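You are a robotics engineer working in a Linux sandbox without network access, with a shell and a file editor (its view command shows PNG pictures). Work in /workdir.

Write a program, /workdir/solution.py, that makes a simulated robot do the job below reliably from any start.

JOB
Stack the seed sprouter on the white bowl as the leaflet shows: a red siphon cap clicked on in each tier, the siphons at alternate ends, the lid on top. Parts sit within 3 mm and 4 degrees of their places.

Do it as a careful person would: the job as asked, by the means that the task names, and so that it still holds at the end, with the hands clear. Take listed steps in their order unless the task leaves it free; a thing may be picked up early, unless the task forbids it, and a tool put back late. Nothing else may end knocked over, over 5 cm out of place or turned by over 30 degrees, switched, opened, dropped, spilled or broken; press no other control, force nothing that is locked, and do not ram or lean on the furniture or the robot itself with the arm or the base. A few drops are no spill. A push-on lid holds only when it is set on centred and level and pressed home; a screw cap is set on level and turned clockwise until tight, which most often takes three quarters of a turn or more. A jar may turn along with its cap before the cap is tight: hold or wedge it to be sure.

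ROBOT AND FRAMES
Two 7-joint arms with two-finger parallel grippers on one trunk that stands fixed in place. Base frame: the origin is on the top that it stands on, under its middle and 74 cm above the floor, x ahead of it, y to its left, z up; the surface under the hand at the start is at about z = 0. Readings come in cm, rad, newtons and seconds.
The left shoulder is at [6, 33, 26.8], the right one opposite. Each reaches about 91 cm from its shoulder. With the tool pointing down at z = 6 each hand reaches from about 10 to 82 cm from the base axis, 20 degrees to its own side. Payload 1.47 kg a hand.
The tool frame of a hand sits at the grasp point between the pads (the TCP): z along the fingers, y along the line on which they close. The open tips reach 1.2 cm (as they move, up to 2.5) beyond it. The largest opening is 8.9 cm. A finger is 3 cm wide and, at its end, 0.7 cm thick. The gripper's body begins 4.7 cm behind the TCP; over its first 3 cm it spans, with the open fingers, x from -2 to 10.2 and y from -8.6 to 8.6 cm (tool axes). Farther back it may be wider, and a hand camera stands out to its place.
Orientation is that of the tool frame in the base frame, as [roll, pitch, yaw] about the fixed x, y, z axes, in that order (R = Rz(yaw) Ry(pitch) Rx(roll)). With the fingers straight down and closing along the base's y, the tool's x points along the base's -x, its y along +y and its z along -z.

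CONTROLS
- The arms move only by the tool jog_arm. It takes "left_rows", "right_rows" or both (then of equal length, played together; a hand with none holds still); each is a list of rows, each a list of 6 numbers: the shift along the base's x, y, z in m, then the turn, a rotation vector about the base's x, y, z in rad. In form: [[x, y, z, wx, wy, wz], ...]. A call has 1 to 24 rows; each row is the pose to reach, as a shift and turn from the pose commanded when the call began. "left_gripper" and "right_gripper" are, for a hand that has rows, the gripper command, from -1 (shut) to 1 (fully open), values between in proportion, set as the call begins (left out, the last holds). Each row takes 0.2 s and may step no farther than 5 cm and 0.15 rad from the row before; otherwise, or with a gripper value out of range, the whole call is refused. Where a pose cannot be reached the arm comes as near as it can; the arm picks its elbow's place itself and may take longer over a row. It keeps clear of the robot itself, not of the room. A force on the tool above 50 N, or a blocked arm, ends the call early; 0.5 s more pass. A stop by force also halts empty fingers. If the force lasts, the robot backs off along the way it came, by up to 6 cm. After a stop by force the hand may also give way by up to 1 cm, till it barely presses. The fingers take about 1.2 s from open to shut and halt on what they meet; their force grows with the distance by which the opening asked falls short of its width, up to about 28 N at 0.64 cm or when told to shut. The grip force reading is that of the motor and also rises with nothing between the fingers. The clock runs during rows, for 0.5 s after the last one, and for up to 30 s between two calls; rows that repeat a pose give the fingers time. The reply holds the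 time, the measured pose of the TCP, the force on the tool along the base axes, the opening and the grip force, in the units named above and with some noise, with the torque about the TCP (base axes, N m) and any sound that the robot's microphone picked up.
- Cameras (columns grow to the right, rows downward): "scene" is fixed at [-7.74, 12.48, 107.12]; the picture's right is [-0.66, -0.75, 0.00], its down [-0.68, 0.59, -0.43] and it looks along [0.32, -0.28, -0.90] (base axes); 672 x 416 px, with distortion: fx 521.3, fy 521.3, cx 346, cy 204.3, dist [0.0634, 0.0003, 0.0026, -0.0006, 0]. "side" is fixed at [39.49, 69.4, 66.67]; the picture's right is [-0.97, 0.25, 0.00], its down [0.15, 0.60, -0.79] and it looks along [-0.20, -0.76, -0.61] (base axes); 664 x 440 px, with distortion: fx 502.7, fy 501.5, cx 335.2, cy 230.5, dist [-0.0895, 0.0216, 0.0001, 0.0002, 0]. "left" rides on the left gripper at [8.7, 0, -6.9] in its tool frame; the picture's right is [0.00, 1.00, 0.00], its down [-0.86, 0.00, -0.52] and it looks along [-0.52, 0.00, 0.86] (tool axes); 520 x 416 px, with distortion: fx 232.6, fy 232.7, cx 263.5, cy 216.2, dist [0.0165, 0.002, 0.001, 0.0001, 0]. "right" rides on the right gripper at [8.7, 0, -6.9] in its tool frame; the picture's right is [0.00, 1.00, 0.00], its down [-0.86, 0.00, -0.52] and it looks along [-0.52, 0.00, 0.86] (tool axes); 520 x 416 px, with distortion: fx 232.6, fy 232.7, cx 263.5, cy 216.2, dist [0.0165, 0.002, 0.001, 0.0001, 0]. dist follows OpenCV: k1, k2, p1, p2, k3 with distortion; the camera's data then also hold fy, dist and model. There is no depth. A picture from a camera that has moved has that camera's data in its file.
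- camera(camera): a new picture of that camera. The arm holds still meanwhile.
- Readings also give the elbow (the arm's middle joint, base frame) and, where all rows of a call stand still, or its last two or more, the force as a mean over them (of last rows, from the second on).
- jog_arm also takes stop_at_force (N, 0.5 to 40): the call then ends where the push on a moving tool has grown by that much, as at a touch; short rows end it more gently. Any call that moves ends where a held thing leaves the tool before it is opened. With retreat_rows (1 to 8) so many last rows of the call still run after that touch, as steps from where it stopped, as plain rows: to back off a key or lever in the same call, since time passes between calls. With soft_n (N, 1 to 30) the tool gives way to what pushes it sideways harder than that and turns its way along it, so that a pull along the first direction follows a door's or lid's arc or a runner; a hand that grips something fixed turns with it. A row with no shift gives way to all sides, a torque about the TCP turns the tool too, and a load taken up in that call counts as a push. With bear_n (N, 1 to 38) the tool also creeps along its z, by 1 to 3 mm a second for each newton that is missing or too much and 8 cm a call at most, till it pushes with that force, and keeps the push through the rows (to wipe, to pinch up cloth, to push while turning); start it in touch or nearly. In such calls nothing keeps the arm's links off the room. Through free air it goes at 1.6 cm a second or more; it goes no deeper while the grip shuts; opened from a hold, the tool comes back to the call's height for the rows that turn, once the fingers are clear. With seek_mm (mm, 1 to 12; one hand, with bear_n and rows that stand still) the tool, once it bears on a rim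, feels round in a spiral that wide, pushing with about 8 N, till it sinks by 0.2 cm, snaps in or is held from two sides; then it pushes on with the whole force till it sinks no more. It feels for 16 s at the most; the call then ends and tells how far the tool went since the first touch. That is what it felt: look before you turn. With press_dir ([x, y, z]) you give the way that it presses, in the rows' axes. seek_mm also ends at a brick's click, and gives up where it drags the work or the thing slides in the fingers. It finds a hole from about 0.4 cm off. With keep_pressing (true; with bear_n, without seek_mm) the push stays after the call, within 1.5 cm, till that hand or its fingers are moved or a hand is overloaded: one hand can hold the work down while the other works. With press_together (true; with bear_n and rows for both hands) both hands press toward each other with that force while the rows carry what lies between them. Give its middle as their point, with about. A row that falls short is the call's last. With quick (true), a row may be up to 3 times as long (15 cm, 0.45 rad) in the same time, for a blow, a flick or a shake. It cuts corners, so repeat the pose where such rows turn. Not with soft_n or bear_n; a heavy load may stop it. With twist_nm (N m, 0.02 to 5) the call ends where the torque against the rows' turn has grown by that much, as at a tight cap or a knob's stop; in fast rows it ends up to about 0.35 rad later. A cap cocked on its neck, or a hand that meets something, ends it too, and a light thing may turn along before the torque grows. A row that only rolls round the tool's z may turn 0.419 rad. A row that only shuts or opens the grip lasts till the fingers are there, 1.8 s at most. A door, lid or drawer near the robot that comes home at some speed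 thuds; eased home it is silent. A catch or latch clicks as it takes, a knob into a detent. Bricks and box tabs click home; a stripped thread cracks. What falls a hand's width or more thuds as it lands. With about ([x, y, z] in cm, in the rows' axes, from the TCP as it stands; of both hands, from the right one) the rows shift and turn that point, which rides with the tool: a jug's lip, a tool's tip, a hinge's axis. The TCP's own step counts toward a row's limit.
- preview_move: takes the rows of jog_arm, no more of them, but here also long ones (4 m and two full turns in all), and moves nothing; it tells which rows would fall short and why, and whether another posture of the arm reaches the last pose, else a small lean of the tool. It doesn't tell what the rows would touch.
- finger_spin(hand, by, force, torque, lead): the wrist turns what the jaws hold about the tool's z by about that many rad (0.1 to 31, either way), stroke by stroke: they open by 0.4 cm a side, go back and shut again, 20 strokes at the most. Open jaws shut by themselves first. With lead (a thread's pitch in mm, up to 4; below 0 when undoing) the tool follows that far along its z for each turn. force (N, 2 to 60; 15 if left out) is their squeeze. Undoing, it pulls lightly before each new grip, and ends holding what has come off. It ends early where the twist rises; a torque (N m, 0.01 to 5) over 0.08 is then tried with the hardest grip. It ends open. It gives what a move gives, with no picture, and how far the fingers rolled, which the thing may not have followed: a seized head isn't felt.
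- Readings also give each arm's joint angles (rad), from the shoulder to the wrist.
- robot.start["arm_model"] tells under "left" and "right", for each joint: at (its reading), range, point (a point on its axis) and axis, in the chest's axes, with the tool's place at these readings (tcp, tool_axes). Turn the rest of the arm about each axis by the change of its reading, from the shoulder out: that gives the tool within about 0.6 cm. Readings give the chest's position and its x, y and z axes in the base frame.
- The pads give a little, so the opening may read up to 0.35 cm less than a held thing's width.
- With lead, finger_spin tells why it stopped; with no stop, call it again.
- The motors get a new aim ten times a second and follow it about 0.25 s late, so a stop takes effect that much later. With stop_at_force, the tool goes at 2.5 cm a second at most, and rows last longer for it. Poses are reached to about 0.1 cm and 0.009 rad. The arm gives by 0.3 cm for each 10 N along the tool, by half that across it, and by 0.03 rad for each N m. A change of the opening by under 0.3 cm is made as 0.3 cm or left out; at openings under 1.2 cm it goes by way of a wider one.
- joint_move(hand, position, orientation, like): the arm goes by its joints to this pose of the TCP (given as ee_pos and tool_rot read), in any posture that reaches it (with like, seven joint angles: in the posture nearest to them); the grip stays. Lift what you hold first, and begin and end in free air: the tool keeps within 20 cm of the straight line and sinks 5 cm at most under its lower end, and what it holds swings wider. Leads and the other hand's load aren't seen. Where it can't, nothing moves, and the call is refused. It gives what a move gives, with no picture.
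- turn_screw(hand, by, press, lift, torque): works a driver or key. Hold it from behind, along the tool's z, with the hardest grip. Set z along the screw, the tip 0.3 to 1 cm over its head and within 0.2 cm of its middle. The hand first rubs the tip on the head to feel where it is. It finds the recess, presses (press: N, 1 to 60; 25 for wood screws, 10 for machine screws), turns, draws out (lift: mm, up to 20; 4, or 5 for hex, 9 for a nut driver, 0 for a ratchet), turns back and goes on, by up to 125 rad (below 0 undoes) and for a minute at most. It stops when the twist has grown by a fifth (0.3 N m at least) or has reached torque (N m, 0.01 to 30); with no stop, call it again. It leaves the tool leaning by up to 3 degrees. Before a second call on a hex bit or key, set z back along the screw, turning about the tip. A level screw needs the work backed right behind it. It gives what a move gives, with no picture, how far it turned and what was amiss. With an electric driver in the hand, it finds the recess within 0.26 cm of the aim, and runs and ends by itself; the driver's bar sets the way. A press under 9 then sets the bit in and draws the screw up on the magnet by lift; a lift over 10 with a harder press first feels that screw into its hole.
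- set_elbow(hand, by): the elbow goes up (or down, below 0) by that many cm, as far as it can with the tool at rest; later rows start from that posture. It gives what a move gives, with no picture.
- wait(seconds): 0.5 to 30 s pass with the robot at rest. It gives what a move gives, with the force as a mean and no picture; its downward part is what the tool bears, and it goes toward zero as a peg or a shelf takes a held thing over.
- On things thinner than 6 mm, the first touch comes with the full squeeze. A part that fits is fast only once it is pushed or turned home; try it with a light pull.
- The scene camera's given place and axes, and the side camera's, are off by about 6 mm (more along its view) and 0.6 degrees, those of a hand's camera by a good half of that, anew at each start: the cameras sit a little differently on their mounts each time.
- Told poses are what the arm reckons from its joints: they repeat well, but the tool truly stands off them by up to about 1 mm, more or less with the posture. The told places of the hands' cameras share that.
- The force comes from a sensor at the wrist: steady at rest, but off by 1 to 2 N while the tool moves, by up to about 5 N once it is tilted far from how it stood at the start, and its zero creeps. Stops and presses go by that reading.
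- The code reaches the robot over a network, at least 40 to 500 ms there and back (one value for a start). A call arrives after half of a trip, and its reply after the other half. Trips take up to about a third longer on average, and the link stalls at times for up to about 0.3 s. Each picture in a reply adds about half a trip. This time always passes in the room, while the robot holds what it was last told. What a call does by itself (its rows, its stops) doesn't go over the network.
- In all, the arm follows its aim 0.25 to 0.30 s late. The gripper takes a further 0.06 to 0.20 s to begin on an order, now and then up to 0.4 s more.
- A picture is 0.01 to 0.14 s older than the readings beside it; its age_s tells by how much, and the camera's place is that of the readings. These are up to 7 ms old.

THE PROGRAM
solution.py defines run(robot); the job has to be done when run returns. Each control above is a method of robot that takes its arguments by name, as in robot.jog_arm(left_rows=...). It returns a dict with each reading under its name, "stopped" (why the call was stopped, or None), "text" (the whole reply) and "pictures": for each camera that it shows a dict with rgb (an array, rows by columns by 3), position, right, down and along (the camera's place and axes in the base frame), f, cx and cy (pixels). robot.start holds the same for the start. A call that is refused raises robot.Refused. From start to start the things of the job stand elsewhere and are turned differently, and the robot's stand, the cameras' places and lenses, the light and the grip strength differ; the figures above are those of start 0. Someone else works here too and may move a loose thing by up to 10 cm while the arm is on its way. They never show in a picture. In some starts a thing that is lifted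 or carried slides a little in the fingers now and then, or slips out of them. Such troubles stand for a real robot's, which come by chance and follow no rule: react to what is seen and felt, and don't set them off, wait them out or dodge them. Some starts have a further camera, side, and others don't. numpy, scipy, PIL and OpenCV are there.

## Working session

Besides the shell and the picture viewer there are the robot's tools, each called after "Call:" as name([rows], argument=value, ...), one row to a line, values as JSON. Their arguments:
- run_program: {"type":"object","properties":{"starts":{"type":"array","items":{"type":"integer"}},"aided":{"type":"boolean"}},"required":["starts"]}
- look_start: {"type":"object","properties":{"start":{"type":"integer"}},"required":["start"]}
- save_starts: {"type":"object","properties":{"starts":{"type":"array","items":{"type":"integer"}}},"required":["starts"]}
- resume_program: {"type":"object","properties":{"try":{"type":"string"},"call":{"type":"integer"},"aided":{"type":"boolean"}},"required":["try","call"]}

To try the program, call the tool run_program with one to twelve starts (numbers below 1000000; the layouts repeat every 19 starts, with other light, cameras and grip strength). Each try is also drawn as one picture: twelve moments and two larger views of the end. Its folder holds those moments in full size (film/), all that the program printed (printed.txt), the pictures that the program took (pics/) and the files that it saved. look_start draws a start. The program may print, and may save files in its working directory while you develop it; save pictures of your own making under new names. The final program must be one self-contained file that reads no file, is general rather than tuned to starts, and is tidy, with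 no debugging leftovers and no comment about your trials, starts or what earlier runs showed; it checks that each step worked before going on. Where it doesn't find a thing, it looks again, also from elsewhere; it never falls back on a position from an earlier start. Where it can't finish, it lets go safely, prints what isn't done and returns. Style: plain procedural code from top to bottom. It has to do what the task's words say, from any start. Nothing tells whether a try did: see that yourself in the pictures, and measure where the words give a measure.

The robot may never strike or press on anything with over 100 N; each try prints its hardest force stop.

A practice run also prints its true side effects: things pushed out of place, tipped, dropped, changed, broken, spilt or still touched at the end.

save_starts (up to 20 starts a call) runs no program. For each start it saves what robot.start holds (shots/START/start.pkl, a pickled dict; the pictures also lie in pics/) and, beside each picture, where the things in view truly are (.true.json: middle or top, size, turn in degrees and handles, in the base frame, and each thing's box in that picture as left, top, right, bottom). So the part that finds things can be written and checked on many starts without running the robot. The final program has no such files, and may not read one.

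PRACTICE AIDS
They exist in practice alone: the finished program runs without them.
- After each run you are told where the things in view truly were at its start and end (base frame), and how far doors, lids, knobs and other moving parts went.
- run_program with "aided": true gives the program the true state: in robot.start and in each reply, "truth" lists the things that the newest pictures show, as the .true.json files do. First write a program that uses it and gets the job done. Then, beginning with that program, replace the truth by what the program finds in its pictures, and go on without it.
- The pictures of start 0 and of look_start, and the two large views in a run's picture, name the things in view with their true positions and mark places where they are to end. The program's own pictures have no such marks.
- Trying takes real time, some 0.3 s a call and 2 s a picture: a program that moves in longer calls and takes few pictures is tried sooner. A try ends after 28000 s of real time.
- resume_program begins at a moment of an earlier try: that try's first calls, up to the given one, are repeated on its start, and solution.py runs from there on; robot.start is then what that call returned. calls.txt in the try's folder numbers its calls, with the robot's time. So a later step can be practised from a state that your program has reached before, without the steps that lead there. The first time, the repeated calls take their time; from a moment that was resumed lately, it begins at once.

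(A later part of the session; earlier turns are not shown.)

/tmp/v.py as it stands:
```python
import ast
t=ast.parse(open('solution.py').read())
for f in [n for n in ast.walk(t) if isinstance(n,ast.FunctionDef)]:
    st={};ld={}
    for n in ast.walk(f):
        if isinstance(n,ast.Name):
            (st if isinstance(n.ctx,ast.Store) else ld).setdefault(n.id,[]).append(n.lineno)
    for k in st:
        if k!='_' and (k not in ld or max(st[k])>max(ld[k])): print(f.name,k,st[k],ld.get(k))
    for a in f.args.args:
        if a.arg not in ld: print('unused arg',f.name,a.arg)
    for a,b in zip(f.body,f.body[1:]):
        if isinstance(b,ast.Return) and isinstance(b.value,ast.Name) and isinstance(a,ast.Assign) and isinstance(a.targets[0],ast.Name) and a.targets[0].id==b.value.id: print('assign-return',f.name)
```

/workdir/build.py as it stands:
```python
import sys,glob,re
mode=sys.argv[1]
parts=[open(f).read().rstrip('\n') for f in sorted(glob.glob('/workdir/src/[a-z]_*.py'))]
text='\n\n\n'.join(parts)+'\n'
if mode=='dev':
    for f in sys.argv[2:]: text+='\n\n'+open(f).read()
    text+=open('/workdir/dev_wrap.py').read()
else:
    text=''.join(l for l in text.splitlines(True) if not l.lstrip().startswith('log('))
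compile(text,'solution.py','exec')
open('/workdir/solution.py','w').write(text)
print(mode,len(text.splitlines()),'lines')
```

```bash
cd /workdir; cat src/b_motion.py
```

```text
# ---------------------------------------------------------------- kinematics

def forward(hand, q):
    """For many sets of joint angles: TCP, tool axes, and each link's origin and axes."""
    q = np.atleast_2d(q)
    R = np.tile(np.eye(3), (len(q), 1, 1))
    p = np.tile(SHOULDER[hand], (len(q), 1))
    origins, frames = [], []
    for i in range(7):
        p = p + R @ LINKS[i]
        angle = q[:, i:i + 1] * (1.0 if i % 2 else MIRROR[hand])
        c, s = np.cos(angle), np.sin(angle)
        x, y, z = R[:, :, 0], R[:, :, 1], R[:, :, 2]
        R = np.stack([c * x - s * z, y, s * x + c * z] if i % 2 else [c * x + s * y, c * y - s * x, z], -1)
        origins.append(p)
        frames.append(R)
    return p + 15.0 * R[:, :, 2], R * [-1, -1, 1], np.stack(origins, 1), np.stack(frames, 1)


def inverse(hand, p, R, q, rounds):
    """Joint angles near q that reach the poses p, R, and which of them do."""
    q = np.array(q, float)
    miss = np.ones(len(q))
    for _ in range(rounds):
        unmet = np.flatnonzero(miss > 5e-4)
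        if not len(unmet):
            break
        tcp, tool, origins, frames = forward(hand, q[unmet])
        axes = np.where((np.arange(7) % 2 == 1)[:, None], frames[..., 1], MIRROR[hand] * frames[..., 2])
        error = np.hstack([(p[unmet] - tcp) / 25, Rotation.from_matrix(R[unmet] @ tool.transpose(0, 2, 1)).as_rotvec()])
        J = np.concatenate([np.cross(axes, tcp[:, None] - origins) / 25, axes], 2)
        step = (J @ np.linalg.solve(J.transpose(0, 2, 1) @ J + 1e-3 * np.eye(6), error[..., None]))[..., 0]
        q[unmet] += step * np.minimum(1, 0.5 / (np.abs(step).max(1, keepdims=True) + 1e-9))
        miss[unmet] = np.abs(error).max(1)
    return q, miss < 2e-3


def first_guesses(hand, p, R):
    """Postures to begin the search from: the elbow up or to a side."""
    w = p - 24.7 * R[:, :, 2] - SHOULDER[hand]
    heading = np.arctan2(w[:, 1], w[:, 0])
    pitch = np.arctan2(R[:, 0, 2] * np.cos(heading) + R[:, 1, 2] * np.sin(heading), R[:, 2, 2]) % (2 * np.pi)
    guesses = []
    for swivel, roll in ((0, 0), (0.6, 0), (-0.6, 0), (0.7, 1.2), (-0.7, -1.2)):
        out = np.maximum(np.hypot(w[:, 0], w[:, 1]) - 7 * np.cos(roll), 5)
        d = np.clip(np.hypot(out, w[:, 2]), 16, 63)
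        q2 = 1.394 - np.arctan2(w[:, 2], out) - np.arccos((29.77 ** 2 + d * d - 35.12 ** 2) / (2 * 29.77 * d))
        q4 = 3.542 - np.arccos((29.77 ** 2 + 35.12 ** 2 - d * d) / (2 * 29.77 * 35.12))
        zero = np.zeros(len(p))
        q = np.stack([MIRROR[hand] * heading - swivel, q2, zero + swivel, q4, zero + roll, pitch - q2 - q4, zero], 1)
        rest = forward(hand, q)[1].transpose(0, 2, 1) @ R
        q[:, 6] = MIRROR[hand] * np.arctan2(rest[:, 1, 0] - rest[:, 0, 1], rest[:, 0, 0] + rest[:, 1, 1])
        guesses.append(q)
    return np.stack(guesses, 1)


# ---------------------------------------------------------------- keeping clear

def hand_balls(gap):
    """Balls that fill a hand, in the tool frame: place, radius, and the room that each is to keep."""
    tip = tip_reach(gap)
    balls = [(0, 0, -16.5, 4.4, 0.8), (9.3, 0, -8.3, 2.0, 0.5), (6, 0, -10.7, 1.2, 0.5)]
    for s in (-1, 1):
        balls += [(0, 2 * s, -8, 3.3, 0.6), (0, 1.3 * s, -12, 3.7, 0.6), (1.5, 3.6 * s, -6, 1.6, 0.5),
                  (-1.2, 3.6 * s, -6, 1.6, 0.5), (-4.5, 0.8 * s, -9.4, 1.9, 0.4),
                  (0, s * (4 + 0.37 * gap), -4.9, 1.4, 0.4), (0, s * (gap / 2 + 1.3), tip - 4.4, 1.3, 0.3)]
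        balls += [(x, s * (gap / 2 + 0.35), tip - 0.35, 0.36, 0.1) for x in (-1.15, -0.4, 0.4, 1.15)]
        balls += [(x, s * (gap / 2 + 0.65), tip - z, 0.66, 0.1) for x in (-0.9, 0, 0.9) for z in (1.7, 2.9)]
    return np.array(balls)


def outline(inset=0.0, per_side=0):
    """Points round the rounded rectangle of bowl, tiers and lid."""
    points = []
    for k, (sx, sy) in enumerate(((1, 1), (-1, 1), (-1, -1), (1, -1))):
        angles = (k + np.linspace(0, 1, 7)) * np.pi / 2
        arc = (CORNER - inset) * np.stack([np.cos(angles), np.sin(angles)], 1)
        points.append(arc + [sx * (HALF_LENGTH - CORNER), sy * (HALF_WIDTH - CORNER)])
    for k in range(4):
        points[k] = np.vstack([points[k], np.linspace(points[k][-1], points[(k + 1) % 4][0], per_side + 2)[1:-1]])
    return np.vstack(points)


def load_balls(load):
    """Balls round a held thing, whose pose is given in the tool frame."""
    if load["kind"] == "cap":
        return np.array([[*load["p"], 1.0, 0.0]])
    ring = outline(0.5, 4)[::2]
    heights = {-0.5, 0.5 - DEPTH[load["kind"]]}
    points = np.vstack([np.c_[ring, np.full(len(ring), z)] for z in heights]) @ load["R"].T + load["p"]
    return np.c_[points, np.full(len(points), 0.5), np.full(len(points), 0.3)]


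def robot_balls(hand, q, gap, load=None):
    """Centres of the balls of an arm, its hand and its load; their radii, room and link numbers."""
    tcp, tool, origins, frames = forward(hand, q)
    links = ARM_BALLS[:, 0].astype(int)
    local = ARM_BALLS[:, 1:4] * [1, MIRROR[hand], 1]
    arm = origins[:, links] + np.einsum("nkij,kj->nki", frames[:, links], local)
    end = hand_balls(gap) if load is None else np.vstack([hand_balls(gap), load_balls(load)])
    centres = np.concatenate([arm, tcp[:, None] + end[:, :3] @ tool.transpose(0, 2, 1)], 1)
    return (centres, np.r_[ARM_BALLS[:, 4], end[:, 3]], np.r_[np.full(len(links), 1.0), end[:, 4]],
            np.r_[links, np.full(len(end), 7)])


def prism_distance(across, z, bottom, top):
    along = np.maximum(z - top, bottom - z)
    return np.hypot(np.maximum(across, 0), np.maximum(along, 0)) + np.minimum(np.maximum(across, along), 0)


def across_outline(points):
    """Signed distance from the rounded rectangle, as seen from above."""
    a, b = np.abs(points[..., 0]) - HALF_LENGTH + CORNER, np.abs(points[..., 1]) - HALF_WIDTH + CORNER
    return np.hypot(np.maximum(a, 0), np.maximum(b, 0)) + np.minimum(np.maximum(a, b), 0) - CORNER


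def distance_to(item, points):
    """Signed distance of points from a thing."""
    v = (points - item["p"]) @ item["R"]
    x, y, z = v[..., 0], v[..., 1], v[..., 2]
    if item["kind"] == "cap":
        return prism_distance(np.hypot(x, y) - CAP_RADIUS, z, -CAP_HALF, CAP_HALF)
    if item["kind"] == "leaflet":
        ramp = (z * LEAFLET_SLOPE - x * LEAFLET_HEIGHT) / np.hypot(LEAFLET_SLOPE, LEAFLET_HEIGHT)
        margin = np.clip(0.2 + z / 7, 0.2, 1.5)
        return np.maximum(np.maximum(ramp, z - LEAFLET_HEIGHT), np.abs(y) - LEAFLET_HALF) - margin
    across = across_outline(v)
    if item["kind"] == "lid":
        knob = prism_distance(np.hypot(x, y) - KNOB_RADIUS, z, 0, KNOB_HEIGHT)
        return np.minimum(prism_distance(across, z, -DEPTH["lid"], 0), knob)
    if item["kind"] == "stack":
        return prism_distance(across, z, -item["p"][2], 0) - STACK_ROOM
    bottom = -DEPTH[item["kind"]]
    walls = prism_distance(np.abs(across + WALL / 2) - WALL / 2, z, bottom, 0)
    return np.minimum(walls, prism_distance(across, z, bottom, bottom + 0.6))


def stack_parts():
    """The bowl and what has been stacked on it."""
    bowl = state["bowl"]
    if bowl is None:
        return []
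    return [bowl] + [tier_seat(level) for level in range(state["level"])]


def solid_stack():
    """The stack and the room round it as one block, which a travelling hand stays out of."""
    return [{**top, "kind": "stack"} for top in stack_parts()[-1:]]


def tier_seat(level):
    """Where the tier of this level belongs: the siphons lie at alternate ends."""
    bowl = state["bowl"]
    return thing("tier", bowl["p"] + UP * TIER_RISE * (level + 1), bowl["R"] @ turn("z", 180 * level))


def obstacles(spare=()):
    items = stack_parts() + state["tiers"] + state["caps"] + [state["lid"], state["leaflet"]]
    return [item for item in items if item is not None and not any(item is s for s in spare)]


def ball_gaps(centres, radii, balls):
    gaps = cdist(centres.reshape(-1, 3), balls[:, :3]) - balls[:, 3]
    return gaps.min(1).reshape(centres.shape[:2]) - radii


def clearances(hand, q, gap, load, items, floor, partner=PARKED):
    """For each posture, the room to spare toward each thing in turn; below 0 it comes too near."""
    centres, radii, room, links = robot_balls(hand, q, gap, load)
    moving = links >= 1
    C, r = centres[:, moving], radii[moving] + room[moving]
    ground = np.maximum(np.where(room[moving] > 0.35, BOARD, -1.0), floor)
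    front = state["front"] - C[..., 0]
    shelf = np.maximum(front - SHELF_DEPTH, 0.9 * (SHELF_HEIGHT - C[..., 2]) + 0.4 * (front - SHELF_DEPTH))
    spaces = [space - r for space in (C[..., 2] - ground, C[..., 1] - state["side"], front, shelf)]
    spaces += [distance_to(item, C) - r for item in items]
    rest, rest_radii = robot_balls(other(hand), partner, WIDE)[:2]
    slim = radii - LOW_SLACK * (centres[..., 2] < 3.0) * (links == 7)
    spaces += [ball_gaps(C, slim[:, moving] + SELF_ROOM, balls) for balls in (POST_BALLS, np.c_[rest[0], rest_radii])]
    for top in SHOULDER.values():
        v = centres[:, links == 7] - top
        spaces.append(np.maximum(np.hypot(v[..., 0], v[..., 1]) - FOOT_ROOM, v[..., 2]) - slim[:, links == 7])
    for near, far, margin in ((links <= 1, links >= 4, SELF_ROOM), ((links == 2) | (links == 3), links >= 5, 0.5),
                              (links == 4, links == 7, 0.5)):
        gaps = np.linalg.norm(centres[:, near, None] - centres[:, None, far], axis=3)
        spaces.append((gaps - radii[near, None] - slim[:, None, far]).min(2) - margin)
    return np.stack([space.min(1) for space in spaces], 1)


def best_postures(hand, routes, gap, load, spare, floor):
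    """Routes are lists of tool poses that lie a short straight move apart.

    Gives the cost of each route (inf: not to be done) and the posture at its last pose.
    """
    places = np.array([[p for p, _ in route] for route in routes])
    axes = np.array([[R for _, R in route] for route in routes])
    q = first_guesses(hand, places[:, 0], axes[:, 0])
    owner = np.repeat(np.arange(len(routes)), q.shape[1])
    q = q.reshape(-1, 7)
    cost = np.zeros(len(q))
    for k in range(places.shape[1]):
        q, good = inverse(hand, places[owner, k], axes[owner, k], q, 12 if k else 25)
        if k == 0:
            q = np.where(np.arange(7) % 2 == 0, (q + np.pi) % (2 * np.pi) - np.pi, q)
        good &= ((q > JOINT_MIN + JOINT_SPARE) & (q < JOINT_MAX - JOINT_SPARE)).all(1)
        good &= np.linalg.norm((forward(hand, q)[2][:, 5] - SHOULDER[hand])[:, :2], axis=1) > 9
        q, owner, cost = q[good], owner[good], cost[good]
        if not len(q):
            break
        room = clearances(hand, q, gap, load, obstacles(spare), floor).min(1)
        awkward = (np.maximum(np.abs(q) - [1.6, 9, 0, 2.9, 0, 9, 2.3], 0) @ [4, 0, 0.6, 3, 0.4, 0, 1]
                   + np.maximum([0, 0, 0, 0.9, 0, 0.35, 0] - np.abs(q), 0) @ [0, 0, 0, 4, 0, 3, 0])
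        cost += (awkward + 1.5 * np.maximum(1 - room, 0)) / places.shape[1]
        q, owner, cost = q[room > 0], owner[room > 0], cost[room > 0]
    cost += (0.15 if state["load"][hand] is None else 0.5) * np.abs(q - joints(hand)).max(1, initial=0)
    for posture in state["unreached"][hand]:
        cost += 3.0 * (np.abs(q - posture).max(1, initial=0) < 0.25)
    costs, postures = np.full(len(routes), np.inf), np.zeros((len(routes), 7))
    for i in np.argsort(-cost):
        costs[owner[i]], postures[owner[i]] = cost[i], q[i]
    return costs, postures


def choose(hand, options, gap, load=None, spare=(), floor=-0.5):
    """The cheapest of these options (each has a cost and a route) that the hand can do, with its posture, or None."""
    options = sorted(options, key=lambda option: option["cost"])
    best = None
    for k in range(0, len(options), 24):
        batch = options[k:k + 24]
        if best and batch[0]["cost"] + 0.4 > best["cost"]:
            break
        costs, postures = best_postures(hand, [option["route"] for option in batch], gap, load, spare, floor)
        for option, cost, posture in zip(batch, costs + [option["cost"] for option in batch], postures):
            if cost < (best["cost"] if best else np.inf):
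                best = {**option, "cost": cost, "hand": hand, "posture": posture}
    return best


def cheapest(plans):
    return min((plan for plan in plans if plan), key=lambda plan: plan["cost"], default=None)


def lowest(p, R, gap, load=None):
    """The height of the lowest point of a hand and its load."""
    balls = hand_balls(gap) if load is None else np.vstack([hand_balls(gap), load_balls(load)])
    return (p[2] + balls[:, :3] @ R[2] - balls[:, 3] - balls[:, 4]).min()


def travel_height(load):
    return LOW_HEIGHT if load is not None and load["kind"] == "cap" else SAFE_HEIGHT


def hover_over(p, R, gap, load, height=SAFE_HEIGHT, way=UP):
    """The pose over this one from which the hand may travel."""
    return p + way * max(3.0, height + 0.8 - lowest(p, R, gap, load)), R


def line_between(a, b):
    return np.linspace(a, b, int(np.abs(b - a)[:6].max() / 0.06 + np.abs(b - a)[6] / 0.15) + 3)


def simple_paths(hand, start, goal):
    """Paths to try first: straight, round a corner (some joints move first, or last), or with the hand higher."""
    paths = [[goal]]
    for first in ([1], [1, 3, 5], [0, 2, 4, 6], [0, 2, 3, 4, 5, 6]):
        via = np.where(np.isin(np.arange(7), first), goal, start)
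        if forward(hand, via)[1][0, 2, 2] < -0.75:
            paths.append([via, goal])
    tcp, tool = forward(hand, np.array([start, goal]))[:2]
    for higher in (4, 8, 14):
        (a, b), good = inverse(hand, tcp + UP * higher, tool, np.array([start, goal]), 20)
        if good.all() and (np.array([a, b]) > JOINT_MIN).all() and (np.array([a, b]) < JOINT_MAX).all():
            paths += [[a, goal], [b, goal], [a, b, goal]]
    return paths


def arched_paths(hand, start, goal):
    """Paths on which the tool goes in a flat arch, over or round what is in its way."""
    tcp = forward(hand, np.array([start, goal]))[0]
    bulges = np.array([(x, 0, z) for x in (0, -7, -14, 7) for z in (1.5, 4, 7, 11, 16)])
    paths = []
    for count in (1, 2, 3, 5):
        share = np.arange(1, count + 1)[:, None] / (count + 1)
        line = np.tile(start + share * (goal - start), (len(bulges), 1))
        places = tcp[0] + share * (tcp[1] - tcp[0]) + bulges[:, None] * np.minimum(1.5 * np.sin(np.pi * share), 1)
        vias, good = inverse(hand, places.reshape(-1, 3), forward(hand, line)[1], line, 20)
        good &= ((vias > JOINT_MIN + JOINT_SPARE) & (vias < JOINT_MAX - JOINT_SPARE)).all(1)
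        paths += [[*path, goal] for path in vias.reshape(-1, count, 7)[good.reshape(-1, count).all(1)]]
    return paths


def loftiness(hand, postures):
    """How high and how long a path carries a thing."""
    return sum((forward(hand, np.linspace(a, b, 7))[0][:, 2] ** 2).mean() * (1 + np.abs(b - a).max())
               for a, b in zip(postures, postures[1:]))


def find_path(hand, goal, gap, load):
    """Postures to pass through on the way to goal, or None.  A load is carried by a short, low way."""
    start = joints(hand)
    scene = (gap, load, obstacles() + solid_stack(), travel_height(load), joints(other(hand)))
    least = np.minimum(clearances(hand, np.array([start, goal]), *scene).min(0) - 0.05, 0)

    def free(a, b):
        line = line_between(a, b)
        line = np.linspace(a, b, 2 * len(line) - 1)
        ends = np.minimum(np.arange(len(line)), np.arange(len(line))[::-1])
        return (clearances(hand, line, *scene) > least + np.minimum(0.05 * ends, 0.4)[:, None]).all()

    paths = simple_paths(hand, start, goal)
    if load is not None:
        paths = sorted(paths + arched_paths(hand, start, goal), key=lambda path: loftiness(hand, [start] + path))
    for path in paths:
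        if all(free(a, b) for a, b in zip([start] + path, path)):
            return path
    # Else grow random branches from both ends till they meet.
    tool = forward(hand, np.array([start, goal]))[1]
    random = np.random.default_rng(1)
    trees = [[[start]], [[goal]]]
    for k in range(400):
        grow, meet = trees[k % 2], trees[1 - k % 2]
        base = grow[random.integers(len(grow))]
        via = base[-1] + random.uniform(0, 0.6) * (meet[0][0] - base[-1]) + random.normal(0, 0.35, 7)
        via = np.clip(via, JOINT_MIN + JOINT_SPARE, JOINT_MAX - JOINT_SPARE)
        _, axes, origins, _ = forward(hand, via)
        if origins[0, :, 2].max() < 78 and axes[0, 2, 2] < max(-0.75, *tool[:, 2, 2]) and free(base[-1], via):
            grow.append(base + [via])
            near = min(meet, key=lambda branch: np.abs(branch[-1] - via).sum() + len(branch))
            if free(via, near[-1]):
                path = grow[-1] + near[::-1]
                return (path[::-1] if k % 2 else path)[1:]
    return None


# ---------------------------------------------------------------- moving

def call(control, **arguments):
    """Use a control; keep its readings and what was heard."""
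    reply = getattr(state["robot"], control)(**arguments)
    state["read"].update(reply)
    state["heard"] += str(reply.get("heard", ""))
    return reply


def joints(hand):
    return np.array(state["read"][hand + "_joint angles"], float)


def opening(hand):
    return state["read"][hand + "_finger_gap"]


def force(hand):
    return np.array(state["read"][hand + "_contact_force"], float)


def pose(hand):
    read = state["read"]
    return np.array(read[hand + "_ee_pos"], float), Rotation.from_euler("xyz", read[hand + "_tool_rot"]).as_matrix()


def set_gap(hand, gap):
    command = float(np.clip(2 * gap / WIDE - 1, -1, 1))
    for _ in range(2):
        if gap == 0 or abs(opening(hand) - gap) > 0.3:
            call("jog_arm", **{hand + "_rows": [[0.0] * 6], hand + "_gripper": command})
        if gap == 0 and state["read"][hand + "_grasp_force"] > 10:
            break


def jog(hand, p, R=None, pace=2.5, **options):
    """A straight move to a pose, at pace cm a row; tells why it stopped, if it did."""
    p0, R0 = pose(hand)
    shift = (p - p0) / 100
    rotation = np.zeros(3) if R is None else Rotation.from_matrix(R @ R0.T).as_rotvec()
    count = int(np.clip(np.ceil(max(np.linalg.norm(p - p0) / pace, np.linalg.norm(rotation) / 0.1)), 1, 24))
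    rows = [(np.r_[shift, rotation] * (k + 1) / count).tolist() for k in range(count)]
    return call("jog_arm", **{hand + "_rows": rows}, **options)["stopped"]


def elbow(hand, q):
    return forward(hand, q)[2][0, 3]


def settle(hand, p, R):
    """Go to a near pose as exactly as the arm can; give up if it swings its elbow to get there."""
    expected = elbow(hand, inverse(hand, p[None], R[None], joints(hand)[None], 20)[0])
    for _ in range(3):
        now, axes = pose(hand)
        if np.linalg.norm(now - p) < 0.04 and angle_between(axes, R) < 0.3:
            break
        if jog(hand, p, R, pace=1.5) or np.linalg.norm(elbow(hand, joints(hand)) - expected) > 1.2:
            log("   UNSETTLED", hand, elbow(hand, joints(hand)) - expected)
            return False
    return np.linalg.norm(pose(hand)[0] - p) < 0.3


def lower(hand, p, R, touch=3.5, way=UP):
    """Go down to a pose, the last of it slowly, and stop at a touch; gives how far short the hand stays."""
    high = pose(hand)[0][2] - p[2] > 1.7
    if not (high and jog(hand, p + way * 1.2, R, pace=0.35, stop_at_force=touch + 1)):
        jog(hand, p, R, pace=0.12, stop_at_force=touch)
    log("   lowered", pose(hand)[0] - p, force(hand))
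    return pose(hand)[0][2] - p[2]


def rise(hand, by, pace=1.5):
    return jog(hand, pose(hand)[0] + UP * by, pace=pace)


def come_clear(hand):
    """Go straight up till the hand and its load are clear of all things."""
    for _ in range(8):
        gap, load = opening(hand), state["load"][hand]
        missing = travel_height(load) + 0.2 - lowest(*pose(hand), gap, load)
        centres, radii, _, links = robot_balls(hand, joints(hand), gap, load)
        rooms = [(distance_to(block, centres) - radii)[0, links == 7].min() for block in solid_stack()]
        if missing < 0 and all(room > 0.3 for room in rooms):
            break
        rise(hand, max(missing + 0.6, 2.0), pace=1.2)


def joint_line(hand, line):
    """Go along a line of postures.  In a long move the arm may swing its elbow, so those by the wall are kept short."""
    tcp, tool = forward(hand, line)[:2]
    centres, radii = robot_balls(hand, line, WIDE)[:2]
    straight = np.linalg.norm(tcp - np.linspace(tcp[0], tcp[-1], len(tcp)), axis=1).max() < 10
    straight &= min(tcp[0, 2], tcp[-1, 2]) - tcp[:, 2].min() < 3
    short = len(line) <= 8
    if short or (straight and (centres[..., 1] - radii).min() > state["side"] + 6):
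        try:
            return not call("joint_move", hand=hand, position=tcp[-1].tolist(), like=line[-1].tolist(),
                            orientation=Rotation.from_matrix(tool[-1]).as_euler("xyz").tolist())["stopped"]
        except state["robot"].Refused:
            log("REFUSED", hand, joints(hand), line[-1])
            if short:
                return not jog(hand, tcp[-1], tool[-1], pace=1.5) and np.linalg.norm(pose(hand)[0] - tcp[-1]) < 0.6
    half = len(line) // 2
    return joint_line(hand, line[:half + 1]) and joint_line(hand, line[half:])


def go_to(hand, goal):
    """Take the hand, and what it holds, to a posture through free air."""
    if np.abs(joints(hand) - goal).max() < 0.03:
        return True
    come_clear(hand)
    path = find_path(hand, goal, opening(hand), state["load"][hand])
    log("NO PATH", hand, joints(hand), goal) if path is None else None
    return path is not None and all(joint_line(hand, line_between(joints(hand), q)) for q in path)


def travel(plan):
    """Park the other arm and go to a plan's posture."""
    idle = other(plan["hand"])
    if np.abs(joints(idle) - PARKED).max() > 0.2 and not (go_to(idle, LOOKOUT) and go_to(idle, PARKED)):
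        return False
    if go_to(plan["hand"], plan["posture"]):
        return True
    state["unreached"][plan["hand"]].append(plan["posture"])
    return False
```

```bash
cd /workdir; python build.py final; awk 'length>120' solution.py; python /tmp/u.py; python /tmp/v.py; grep -n "log(\|truth\|open(" solution.py; cp solution.py /tmp/final_045.py
```

```text
final 2008 lines
unused globals {'run'}
loftiness a [426] [425, 425]
loftiness b [426] [425, 425]
fit_mount off [861] [860]
fit_mount view [861] [860]
fit_mount edges [861] [860]
fit_cap view [951, 944, 945] [944, 945, 950]
fit_cap spot [951, 944] [944, 950]
aim hand [1033] [1032, 1032]
look_down up [1045] [1044, 1044]
look_down x [1045] [1044, 1044]
look_down y [1045] [1044, 1044]
inspect_cap hands [1274] [1270]
put_back R [1442, 1431, 1435] [1432, 1437, 1437, 1432]
check_load pitch [1463] [1462]
tray_grips swing [1535] [1534, 1534]
tray_grips side [1539] [1538]
tray_grips way [1539] [1538, 1538]
tray_grips ahead [1539] [1538]
bring_cap hands [1892, 1909, 1903] [1894]
bring_cap cap [1909, 1903] [1896, 1900, 1894, 1897, 1899, 1894, 1905, 1899, 1901]
errors off [861] [860]
errors view [861] [860]
errors edges [861] [860]
misfit view [951] [950]
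misfit spot [951] [950]
715:    view["blue"] = np.log((b + 6) / (r + 6))
717:    green = np.clip((np.log((g + 6) / (plain + 6)) - 0.08) / 0.2, 0, 1)
719:                     "red": np.clip((np.log((r + 6) / (g + 6)) - 0.1) / 0.4, 0, 1)}
993:        image = np.log(sample(view["bright"], pixels) + 10)
996:        marks.append(np.log((np.abs(image[4:] - image[:-4])[:, side < 1.0].mean() + 1e-3) / (ribs + 1e-3)))
```

Call:
run_program(starts=[5035,5036,5037,5038,5039,5040,5041,5042,5043,5044,5045,5046])

```text
start 5035: the program ran to its end; ended at 766 s after 556 calls; force stops 0; side effects: none; picture: runs/045_start5035/film.png
truly, at the start (base frame, cm): drip bowl middle [23.4, -9.1, 2.4], turned -172.0 degrees; sprouting tier middle [25.7, 9.5, 2.9], turned -138.0 degrees; sprouting tier middle [34.6, 24.0, 2.9], turned -13.0 degrees; sprouting tier middle [29.9, -27.8, 2.9], turned 0.0 degrees; sprouter lid middle [36.8, -45.2, 2.4], turned -164.0 degrees; siphon cap middle [17.7, -28.4, 2.0], turned -90.0 degrees; siphon cap middle [19.0, -32.3, 1.8], turned 22.0 degrees; siphon cap middle [16.7, -36.2, 1.8], turned 101.0 degrees; sprouter leaflet middle [51.9, -10.1, 13.3], turned -93.0 degrees; tray board middle [27.7, 14.5, 0.5], turned -102.0 degrees; siphon board middle [26.9, -34.4, 0.5], turned -90.0 degrees
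truly, at the end (base frame, cm): drip bowl middle [23.4, -9.1, 2.4], turned -172.0 degrees; sprouting tier middle [23.5, -9.0, 9.6], turned 8.0 degrees; sprouting tier middle [23.4, -9.0, 13.0], turned -172.0 degrees; sprouting tier middle [23.5, -9.1, 6.2], turned -172.0 degrees; sprouter lid middle [23.4, -8.9, 15.9], turned -172.0 degrees; siphon cap middle [18.7, -9.8, 6.1], turned -13.0 degrees; siphon cap middle [28.2, -8.4, 9.5], turned 21.0 degrees; siphon cap middle [18.6, -9.7, 12.9], turned 64.0 degrees; siphon board middle [26.9, -34.4, 0.5], turned -90.0 degrees; sprouter leaflet middle [51.9, -10.1, 13.3], turned -93.0 degrees; tray board middle [27.7, 14.5, 0.5], turned -102.0 degrees
The sprouter is stacked.

start 5036: the program ran to its end; ended at 835 s after 497 calls; force stops 0; side effects: none; picture: runs/045_start5036/film.png
truly, at the start (base frame, cm): drip bowl middle [32.2, 5.1, 2.4], turned -122.0 degrees; sprouting tier middle [34.6, 23.4, 2.9], turned -3.0 degrees; sprouting tier middle [35.3, 36.6, 2.9], turned -3.0 degrees; sprouting tier middle [34.9, -12.8, 2.9], turned 0.0 degrees; sprouter lid middle [40.2, -32.6, 2.3], turned 108.0 degrees; siphon cap middle [22.9, -10.1, 1.8], turned -130.0 degrees; siphon cap middle [22.7, -19.4, 2.0], turned -90.0 degrees; siphon cap middle [26.9, -23.8, 1.8], turned -1.0 degrees; siphon board middle [31.9, -19.4, 0.5], turned -90.0 degrees; tray board middle [35.0, 30.0, 0.5], turned -93.0 degrees; sprouter leaflet middle [57.8, 2.5, 13.3], turned -88.0 degrees
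truly, at the end (base frame, cm): drip bowl middle [32.3, 5.1, 2.4], turned -122.0 degrees; sprouting tier middle [32.3, 5.0, 9.6], turned 58.0 degrees; sprouting tier middle [32.3, 5.1, 13.0], turned -122.0 degrees; sprouting tier middle [32.3, 5.1, 6.2], turned -122.0 degrees; sprouter lid middle [32.3, 5.1, 15.9], turned -123.0 degrees; siphon cap middle [29.7, 1.0, 6.1], turned 57.0 degrees; siphon cap middle [34.9, 9.1, 9.5], turned -19.0 degrees; siphon cap middle [29.7, 1.0, 12.9], turned -114.0 degrees; tray board middle [35.0, 30.0, 0.5], turned -93.0 degrees; siphon board middle [31.9, -19.4, 0.5], turned -90.0 degrees
The sprouter is stacked.

start 5037: the program ran to its end; ended at 1275 s after 813 calls; force stops 0; side effects: none; picture: runs/045_start5037/film.png
truly, at the start (base frame, cm): drip bowl middle [40.4, -4.9, 2.4], turned 72.0 degrees; sprouting tier middle [36.6, 13.7, 2.9], turned 0.0 degrees; sprouting tier middle [32.2, 28.8, 2.9], turned 46.0 degrees; sprouting tier middle [39.9, -22.8, 2.9], turned 0.0 degrees; sprouter lid middle [43.1, -39.7, 2.4], turned 108.0 degrees; siphon cap middle [29.3, -24.1, 1.8], turned 12.0 degrees; siphon cap middle [28.1, -32.3, 1.8], turned -153.0 degrees; siphon cap middle [22.8, -35.8, 1.1], turned -156.0 degrees; sprouter leaflet middle [62.0, -8.0, 13.3], turned -88.0 degrees; siphon board middle [36.9, -29.4, 0.5], turned -90.0 degrees; tray board middle [36.6, 20.3, 0.5], turned -90.0 degrees
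truly, at the end (base frame, cm): drip bowl middle [40.4, -4.9, 2.4], turned 72.0 degrees; sprouting tier middle [40.4, -5.0, 6.2], turned 72.0 degrees; sprouting tier middle [40.4, -4.8, 13.0], turned 72.0 degrees; sprouting tier middle [40.4, -4.9, 9.6], turned -108.0 degrees; sprouter lid middle [40.3, -4.9, 15.9], turned 72.0 degrees; siphon cap middle [41.9, -0.4, 6.1], turned 77.0 degrees; siphon cap middle [38.9, -9.4, 9.5], turned -91.0 degrees; siphon cap middle [41.9, -0.3, 12.9], turned -58.0 degrees; siphon board middle [36.9, -29.4, 0.5], turned -90.0 degrees; tray board middle [36.6, 20.3, 0.5], turned -90.0 degrees
The sprouter is stacked.

start 5038: the program ran to its end; ended at 728 s after 473 calls; force stops 0; side effects: none; picture: runs/045_start5038/film.png
truly, at the start (base frame, cm): drip bowl middle [38.8, -7.0, 2.4], turned -170.0 degrees; sprouting tier middle [34.8, 10.2, 2.9], turned -8.0 degrees; sprouting tier middle [37.0, 30.9, 2.9], turned -105.0 degrees; sprouting tier middle [39.9, -22.8, 2.9], turned 0.0 degrees; sprouter lid middle [43.2, -41.3, 2.4], turned -57.0 degrees; siphon cap middle [29.0, -20.5, 1.8], turned 62.0 degrees; siphon cap middle [27.7, -29.4, 2.0], turned -90.0 degrees; siphon cap middle [20.5, -35.3, 0.9], turned 68.0 degrees; siphon board middle [36.9, -29.4, 0.5], turned -90.0 degrees; sprouter leaflet middle [62.8, -2.1, 13.3], turned -90.0 degrees; tray board middle [37.8, 19.9, 0.5], turned -93.0 degrees
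truly, at the end (base frame, cm): drip bowl middle [38.8, -7.0, 2.4], turned -170.0 degrees; sprouting tier middle [38.8, -7.1, 9.6], turned 11.0 degrees; sprouting tier middle [38.8, -7.1, 13.0], turned -169.0 degrees; sprouting tier middle [38.8, -7.1, 6.2], turned -170.0 degrees; sprouter lid middle [38.9, -7.1, 15.9], turned 11.0 degrees; siphon cap middle [34.1, -8.0, 6.1], turned 44.0 degrees; siphon cap middle [43.5, -6.2, 9.5], turned -127.0 degrees; siphon cap middle [34.1, -8.0, 12.9], turned -160.0 degrees; siphon board middle [36.9, -29.4, 0.5], turned -90.0 degrees; tray board middle [37.8, 19.9, 0.5], turned -93.0 degrees
The sprouter is stacked.

start 5039: the program ran to its end; ended at 737 s after 573 calls; force stops 0; side effects: none; picture: runs/045_start5039/film.png
truly, at the start (base frame, cm): drip bowl middle [33.4, 5.2, 2.4], turned 113.0 degrees; sprouting tier middle [37.0, 22.6, 2.9], turned -2.0 degrees; sprouting tier middle [41.7, 40.7, 2.9], turned 73.0 degrees; sprouting tier middle [39.9, -12.8, 2.9], turned 0.0 degrees; sprouter lid middle [42.6, -28.3, 2.4], turned -82.0 degrees; siphon cap middle [27.6, -9.3, 1.8], turned -87.0 degrees; siphon cap middle [29.5, -17.8, 1.8], turned -26.0 degrees; siphon cap middle [23.1, -21.6, 1.1], turned -171.0 degrees; tray board middle [37.3, 29.2, 0.5], turned -92.0 degrees; sprouter leaflet middle [62.5, 13.1, 13.3], turned -92.0 degrees; siphon board middle [36.9, -19.4, 0.5], turned -90.0 degrees
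truly, at the end (base frame, cm): drip bowl middle [33.4, 5.2, 2.4], turned 113.0 degrees; sprouting tier middle [33.4, 5.3, 9.6], turned -67.0 degrees; sprouting tier middle [33.5, 5.2, 13.0], turned 112.0 degrees; sprouting tier middle [33.4, 5.2, 6.2], turned 113.0 degrees; sprouter lid middle [33.4, 5.2, 15.9], turned -67.0 degrees; siphon cap middle [31.6, 9.6, 6.1], turned 143.0 degrees; siphon cap middle [31.6, 9.7, 12.9], turned -82.0 degrees; siphon cap middle [35.3, 0.8, 9.5], turned 144.0 degrees; tray board middle [37.3, 29.2, 0.5], turned -92.0 degrees; siphon board middle [36.9, -19.4, 0.5], turned -90.0 degrees; sprouter leaflet middle [62.5, 13.1, 13.3], turned -92.0 degrees
The sprouter is stacked.

start 5040: the program ran to its end; ended at 643 s after 496 calls; force stops 0; side effects: none; picture: runs/045_start5040/film.png
truly, at the start (base frame, cm): drip bowl middle [36.8, 4.9, 2.4], turned -73.0 degrees; sprouting tier middle [33.8, 25.0, 2.9], turned 169.0 degrees; sprouting tier middle [44.7, 39.6, 2.9], turned 170.0 degrees; sprouting tier middle [39.9, -12.8, 2.9], turned 0.0 degrees; sprouter lid middle [42.4, -30.6, 2.4], turned 69.0 degrees; siphon cap middle [27.7, -13.4, 2.0], turned -90.0 degrees; siphon cap middle [30.8, -20.3, 1.8], turned 79.0 degrees; siphon cap middle [22.1, -29.7, 0.8], turned 57.0 degrees; siphon board middle [36.9, -19.4, 0.5], turned -90.0 degrees; tray board middle [39.0, 30.6, 0.5], turned -100.0 degrees; sprouter leaflet middle [63.2, 1.0, 13.3], turned -91.0 degrees
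truly, at the end (base frame, cm): drip bowl middle [36.8, 4.9, 2.4], turned -73.0 degrees; sprouting tier middle [36.8, 5.0, 9.6], turned 107.0 degrees; sprouting tier middle [36.9, 5.0, 13.0], turned -73.0 degrees; sprouting tier middle [36.8, 5.0, 6.2], turned -73.0 degrees; sprouter lid middle [36.9, 5.0, 15.9], turned 107.0 degrees; siphon cap middle [38.2, 0.4, 6.1], turned -113.0 degrees; siphon cap middle [35.3, 9.6, 9.5], turned -92.0 degrees; siphon cap middle [38.3, 0.4, 12.9], turned 87.0 degrees; tray board middle [39.0, 30.6, 0.5], turned -100.0 degrees; siphon board middle [36.9, -19.4, 0.5], turned -90.0 degrees
The sprouter is stacked.

start 5041: the program ran to its end; ended at 906 s after 520 calls; force stops 0; side effects: none; picture: runs/045_start5041/film.png
truly, at the start (base frame, cm): drip bowl middle [33.2, -3.4, 2.4], turned -72.0 degrees; sprouting tier middle [32.0, 18.6, 2.9], turned 10.0 degrees; sprouting tier middle [33.2, 30.3, 2.9], turned 10.0 degrees; sprouting tier middle [39.0, -22.3, 2.9], turned 6.0 degrees; sprouter lid middle [38.7, -42.0, 2.3], turned -16.0 degrees; siphon cap middle [28.9, -23.3, 1.8], turned 41.0 degrees; siphon cap middle [28.0, -29.0, 1.8], turned 22.0 degrees; siphon cap middle [19.5, -39.4, 0.9], turned -34.0 degrees; siphon board middle [36.6, -29.2, 0.5], turned -84.0 degrees; sprouter leaflet middle [62.2, -0.7, 13.3], turned -93.0 degrees; tray board middle [34.4, 23.8, 0.5], turned -80.0 degrees
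truly, at the end (base frame, cm): drip bowl middle [33.3, -3.4, 2.4], turned -72.0 degrees; sprouting tier middle [33.3, -3.3, 9.6], turned 107.0 degrees; sprouting tier middle [33.3, -3.4, 13.0], turned -73.0 degrees; sprouting tier middle [33.3, -3.3, 6.2], turned -72.0 degrees; sprouter lid middle [33.4, -3.4, 15.9], turned 108.0 degrees; siphon cap middle [34.8, -7.9, 6.1], turned 43.0 degrees; siphon cap middle [31.9, 1.3, 9.5], turned -4.0 degrees; siphon cap middle [34.7, -8.0, 12.9], turned -98.0 degrees; siphon board middle [36.6, -29.2, 0.5], turned -84.0 degrees; tray board middle [34.4, 23.8, 0.5], turned -80.0 degrees
The sprouter is stacked.

start 5042: the program ran to its end; ended at 608 s after 456 calls; force stops 0; side effects: none; picture: runs/045_start5042/film.png
truly, at the start (base frame, cm): drip bowl middle [34.5, -4.8, 2.4], turned -89.0 degrees; sprouting tier middle [38.2, 12.5, 2.9], turned 25.0 degrees; sprouting tier middle [32.4, 31.3, 2.9], turned 33.0 degrees; sprouting tier middle [39.9, -22.3, 2.9], turned 2.0 degrees; sprouter lid middle [40.7, -44.1, 2.1], turned -36.0 degrees; siphon cap middle [29.0, -17.4, 1.7], turned 67.0 degrees; siphon cap middle [27.9, -29.3, 2.0], turned -88.0 degrees; siphon cap middle [21.7, -36.1, 0.9], turned 56.0 degrees; sprouter leaflet middle [62.7, 0.7, 13.3], turned -90.0 degrees; tray board middle [34.9, 20.0, 0.5], turned -86.0 degrees; siphon board middle [37.1, -29.0, 0.5], turned -88.0 degrees
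truly, at the end (base frame, cm): drip bowl middle [34.5, -4.8, 2.4], turned -88.0 degrees; sprouting tier middle [34.5, -4.8, 9.6], turned 91.0 degrees; sprouting tier middle [34.5, -4.8, 13.0], turned -89.0 degrees; sprouting tier middle [34.6, -4.8, 6.2], turned -88.0 degrees; sprouter lid middle [34.4, -4.8, 15.9], turned 92.0 degrees; siphon cap middle [34.7, -9.6, 6.1], turned -6.0 degrees; siphon cap middle [34.4, 0.0, 9.5], turned -54.0 degrees; siphon cap middle [34.6, -9.6, 12.9], turned 13.0 degrees; siphon board middle [37.1, -29.0, 0.5], turned -88.0 degrees; tray board middle [34.9, 20.0, 0.5], turned -86.0 degrees
The sprouter is stacked.

start 5043: the program ran to its end; ended at 787 s after 603 calls; force stops 0; side effects: none; picture: runs/045_start5043/film.png
truly, at the start (base frame, cm): drip bowl middle [26.4, 11.2, 2.4], turned -37.0 degrees; sprouting tier middle [26.9, 28.0, 2.9], turned 0.0 degrees; sprouting tier middle [30.4, 46.3, 2.9], turned -162.0 degrees; sprouting tier middle [30.0, -7.1, 2.9], turned 0.0 degrees; sprouter lid middle [29.6, -23.4, 2.4], turned -55.0 degrees; siphon cap middle [19.3, -1.8, 1.8], turned 57.0 degrees; siphon cap middle [17.8, -13.7, 2.0], turned -90.0 degrees; siphon cap middle [10.7, -23.7, 0.9], turned 44.0 degrees; sprouter leaflet middle [51.0, 11.7, 13.3], turned -92.0 degrees; siphon board middle [27.0, -13.7, 0.5], turned -90.0 degrees; tray board middle [26.9, 34.6, 0.5], turned -90.0 degrees
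truly, at the end (base frame, cm): drip bowl middle [26.4, 11.2, 2.4], turned -37.0 degrees; sprouting tier middle [26.6, 11.1, 9.6], turned 143.0 degrees; sprouting tier middle [26.6, 11.0, 13.0], turned -37.0 degrees; sprouting tier middle [26.5, 11.1, 6.2], turned -36.0 degrees; sprouter lid middle [26.5, 11.1, 15.9], turned -37.0 degrees; siphon cap middle [30.4, 8.3, 6.1], turned 39.0 degrees; siphon cap middle [22.7, 13.9, 9.5], turned -133.0 degrees; siphon cap middle [30.4, 8.2, 12.9], turned -125.0 degrees; tray board middle [26.9, 34.6, 0.5], turned -90.0 degrees; sprouter leaflet middle [51.0, 11.7, 13.3], turned -92.0 degrees; siphon board middle [27.0, -13.7, 0.5], turned -90.0 degrees
The sprouter is stacked.

start 5044: the program ran to its end; ended at 743 s after 529 calls; force stops 0; side effects: none; picture: runs/045_start5044/film.png
truly, at the start (base frame, cm): drip bowl middle [33.0, -4.8, 2.4], turned -54.0 degrees; sprouting tier middle [36.6, 12.5, 2.9], turned -2.0 degrees; sprouting tier middle [45.4, 27.3, 2.9], turned 72.0 degrees; sprouting tier middle [39.9, -22.8, 2.9], turned 0.0 degrees; sprouter lid middle [37.8, -40.4, 2.4], turned -156.0 degrees; siphon cap middle [29.7, -20.1, 1.8], turned -38.0 degrees; siphon cap middle [30.0, -28.4, 1.8], turned 63.0 degrees; siphon cap middle [19.0, -36.2, 0.9], turned -165.0 degrees; sprouter leaflet middle [61.3, -8.2, 13.3], turned -88.0 degrees; tray board middle [36.8, 19.1, 0.5], turned -92.0 degrees; siphon board middle [36.9, -29.4, 0.5], turned -90.0 degrees
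truly, at the end (base frame, cm): drip bowl middle [33.0, -4.8, 2.4], turned -54.0 degrees; sprouting tier middle [33.1, -4.8, 9.6], turned 126.0 degrees; sprouting tier middle [33.1, -4.8, 13.0], turned -54.0 degrees; sprouting tier middle [33.0, -4.8, 6.2], turned -54.0 degrees; sprouter lid middle [33.1, -4.7, 15.9], turned -54.0 degrees; siphon cap middle [35.8, -8.7, 6.1], turned 58.0 degrees; siphon cap middle [30.2, -0.9, 9.5], turned -65.0 degrees; siphon cap middle [36.0, -8.7, 12.9], turned 157.0 degrees; siphon board middle [36.9, -29.4, 0.5], turned -90.0 degrees; tray board middle [36.8, 19.1, 0.5], turned -92.0 degrees
The sprouter is stacked.

start 5045: the program ran to its end; ended at 200 s after 162 calls; force stops 0; side effects: none; picture: runs/045_start5045/film.png
truly, at the start (base frame, cm): drip bowl middle [23.8, 5.0, 2.4], turned 103.0 degrees; sprouting tier middle [28.6, 21.7, 2.9], turned 4.0 degrees; sprouting tier middle [27.6, 34.8, 2.9], turned 4.0 degrees; sprouting tier middle [30.0, -12.6, 2.9], turned -2.0 degrees; sprouter lid middle [32.1, -32.4, 2.3], turned 163.0 degrees; siphon cap middle [17.7, -12.8, 2.0], turned -92.0 degrees; siphon cap middle [18.1, -20.7, 1.8], turned -111.0 degrees; siphon cap middle [10.4, -23.3, 0.9], turned -70.0 degrees; sprouter leaflet middle [51.4, 7.0, 13.3], turned -87.0 degrees; siphon board middle [26.7, -19.1, 0.5], turned -92.0 degrees; tray board middle [28.1, 28.3, 0.5], turned -86.0 degrees
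truly, at the end (base frame, cm): drip bowl middle [14.2, 6.9, 2.4], turned 104.0 degrees; sprouting tier middle [28.6, 21.7, 2.9], turned 4.0 degrees; sprouting tier middle [27.6, 34.8, 2.9], turned 4.0 degrees; sprouting tier middle [30.0, -12.6, 2.9], turned -2.0 degrees; sprouter lid middle [32.1, -32.4, 2.3], turned 163.0 degrees; siphon cap middle [17.7, -12.8, 2.0], turned -92.0 degrees; siphon cap middle [18.1, -20.7, 1.8], turned -111.0 degrees; siphon cap middle [10.4, -23.3, 0.9], turned -70.0 degrees; tray board middle [28.1, 28.3, 0.5], turned -86.0 degrees; siphon board middle [26.7, -19.1, 0.5], turned -92.0 degrees; sprouter leaflet middle [51.4, 7.0, 13.3], turned -87.0 degrees
Not done: finding the parts, tier 1, the cap of tier 1, tier 2, the cap of tier 2, tier 3, the cap of tier 3, the lid.

start 5046: the program ran to its end; ended at 900 s after 668 calls; force stops 0; side effects: none; picture: runs/045_start5046/film.png
truly, at the start (base frame, cm): drip bowl middle [25.6, 9.7, 2.4], turned -99.0 degrees; sprouting tier middle [27.2, 27.0, 2.9], turned -5.0 degrees; sprouting tier middle [27.7, 44.7, 2.9], turned -77.0 degrees; sprouting tier middle [31.1, -7.7, 2.9], turned -1.0 degrees; sprouter lid middle [32.0, -24.8, 2.4], turned 12.0 degrees; siphon cap middle [21.0, -6.4, 1.8], turned 60.0 degrees; siphon cap middle [18.8, -14.1, 2.0], turned -91.0 degrees; siphon cap middle [10.9, -21.4, 0.9], turned -134.0 degrees; sprouter leaflet middle [49.7, 21.4, 13.3], turned -90.0 degrees; siphon board middle [28.0, -14.3, 0.5], turned -91.0 degrees; tray board middle [27.8, 33.5, 0.5], turned -95.0 degrees
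truly, at the end (base frame, cm): drip bowl middle [25.6, 9.7, 2.4], turned -99.0 degrees; sprouting tier middle [25.7, 9.7, 9.6], turned 82.0 degrees; sprouting tier middle [25.7, 9.7, 13.0], turned -98.0 degrees; sprouting tier middle [25.6, 9.8, 6.2], turned -98.0 degrees; sprouter lid middle [25.6, 9.8, 15.9], turned 81.0 degrees; siphon cap middle [24.9, 5.0, 6.1], turned -44.0 degrees; siphon cap middle [26.4, 14.5, 9.5], turned -17.0 degrees; siphon cap middle [25.0, 5.0, 12.9], turned -64.0 degrees; sprouter leaflet middle [49.7, 21.4, 13.3], turned -90.0 degrees; tray board middle [27.8, 33.5, 0.5], turned -95.0 degrees; siphon board middle [28.0, -14.3, 0.5], turned -91.0 degrees
The sprouter is stacked.
```

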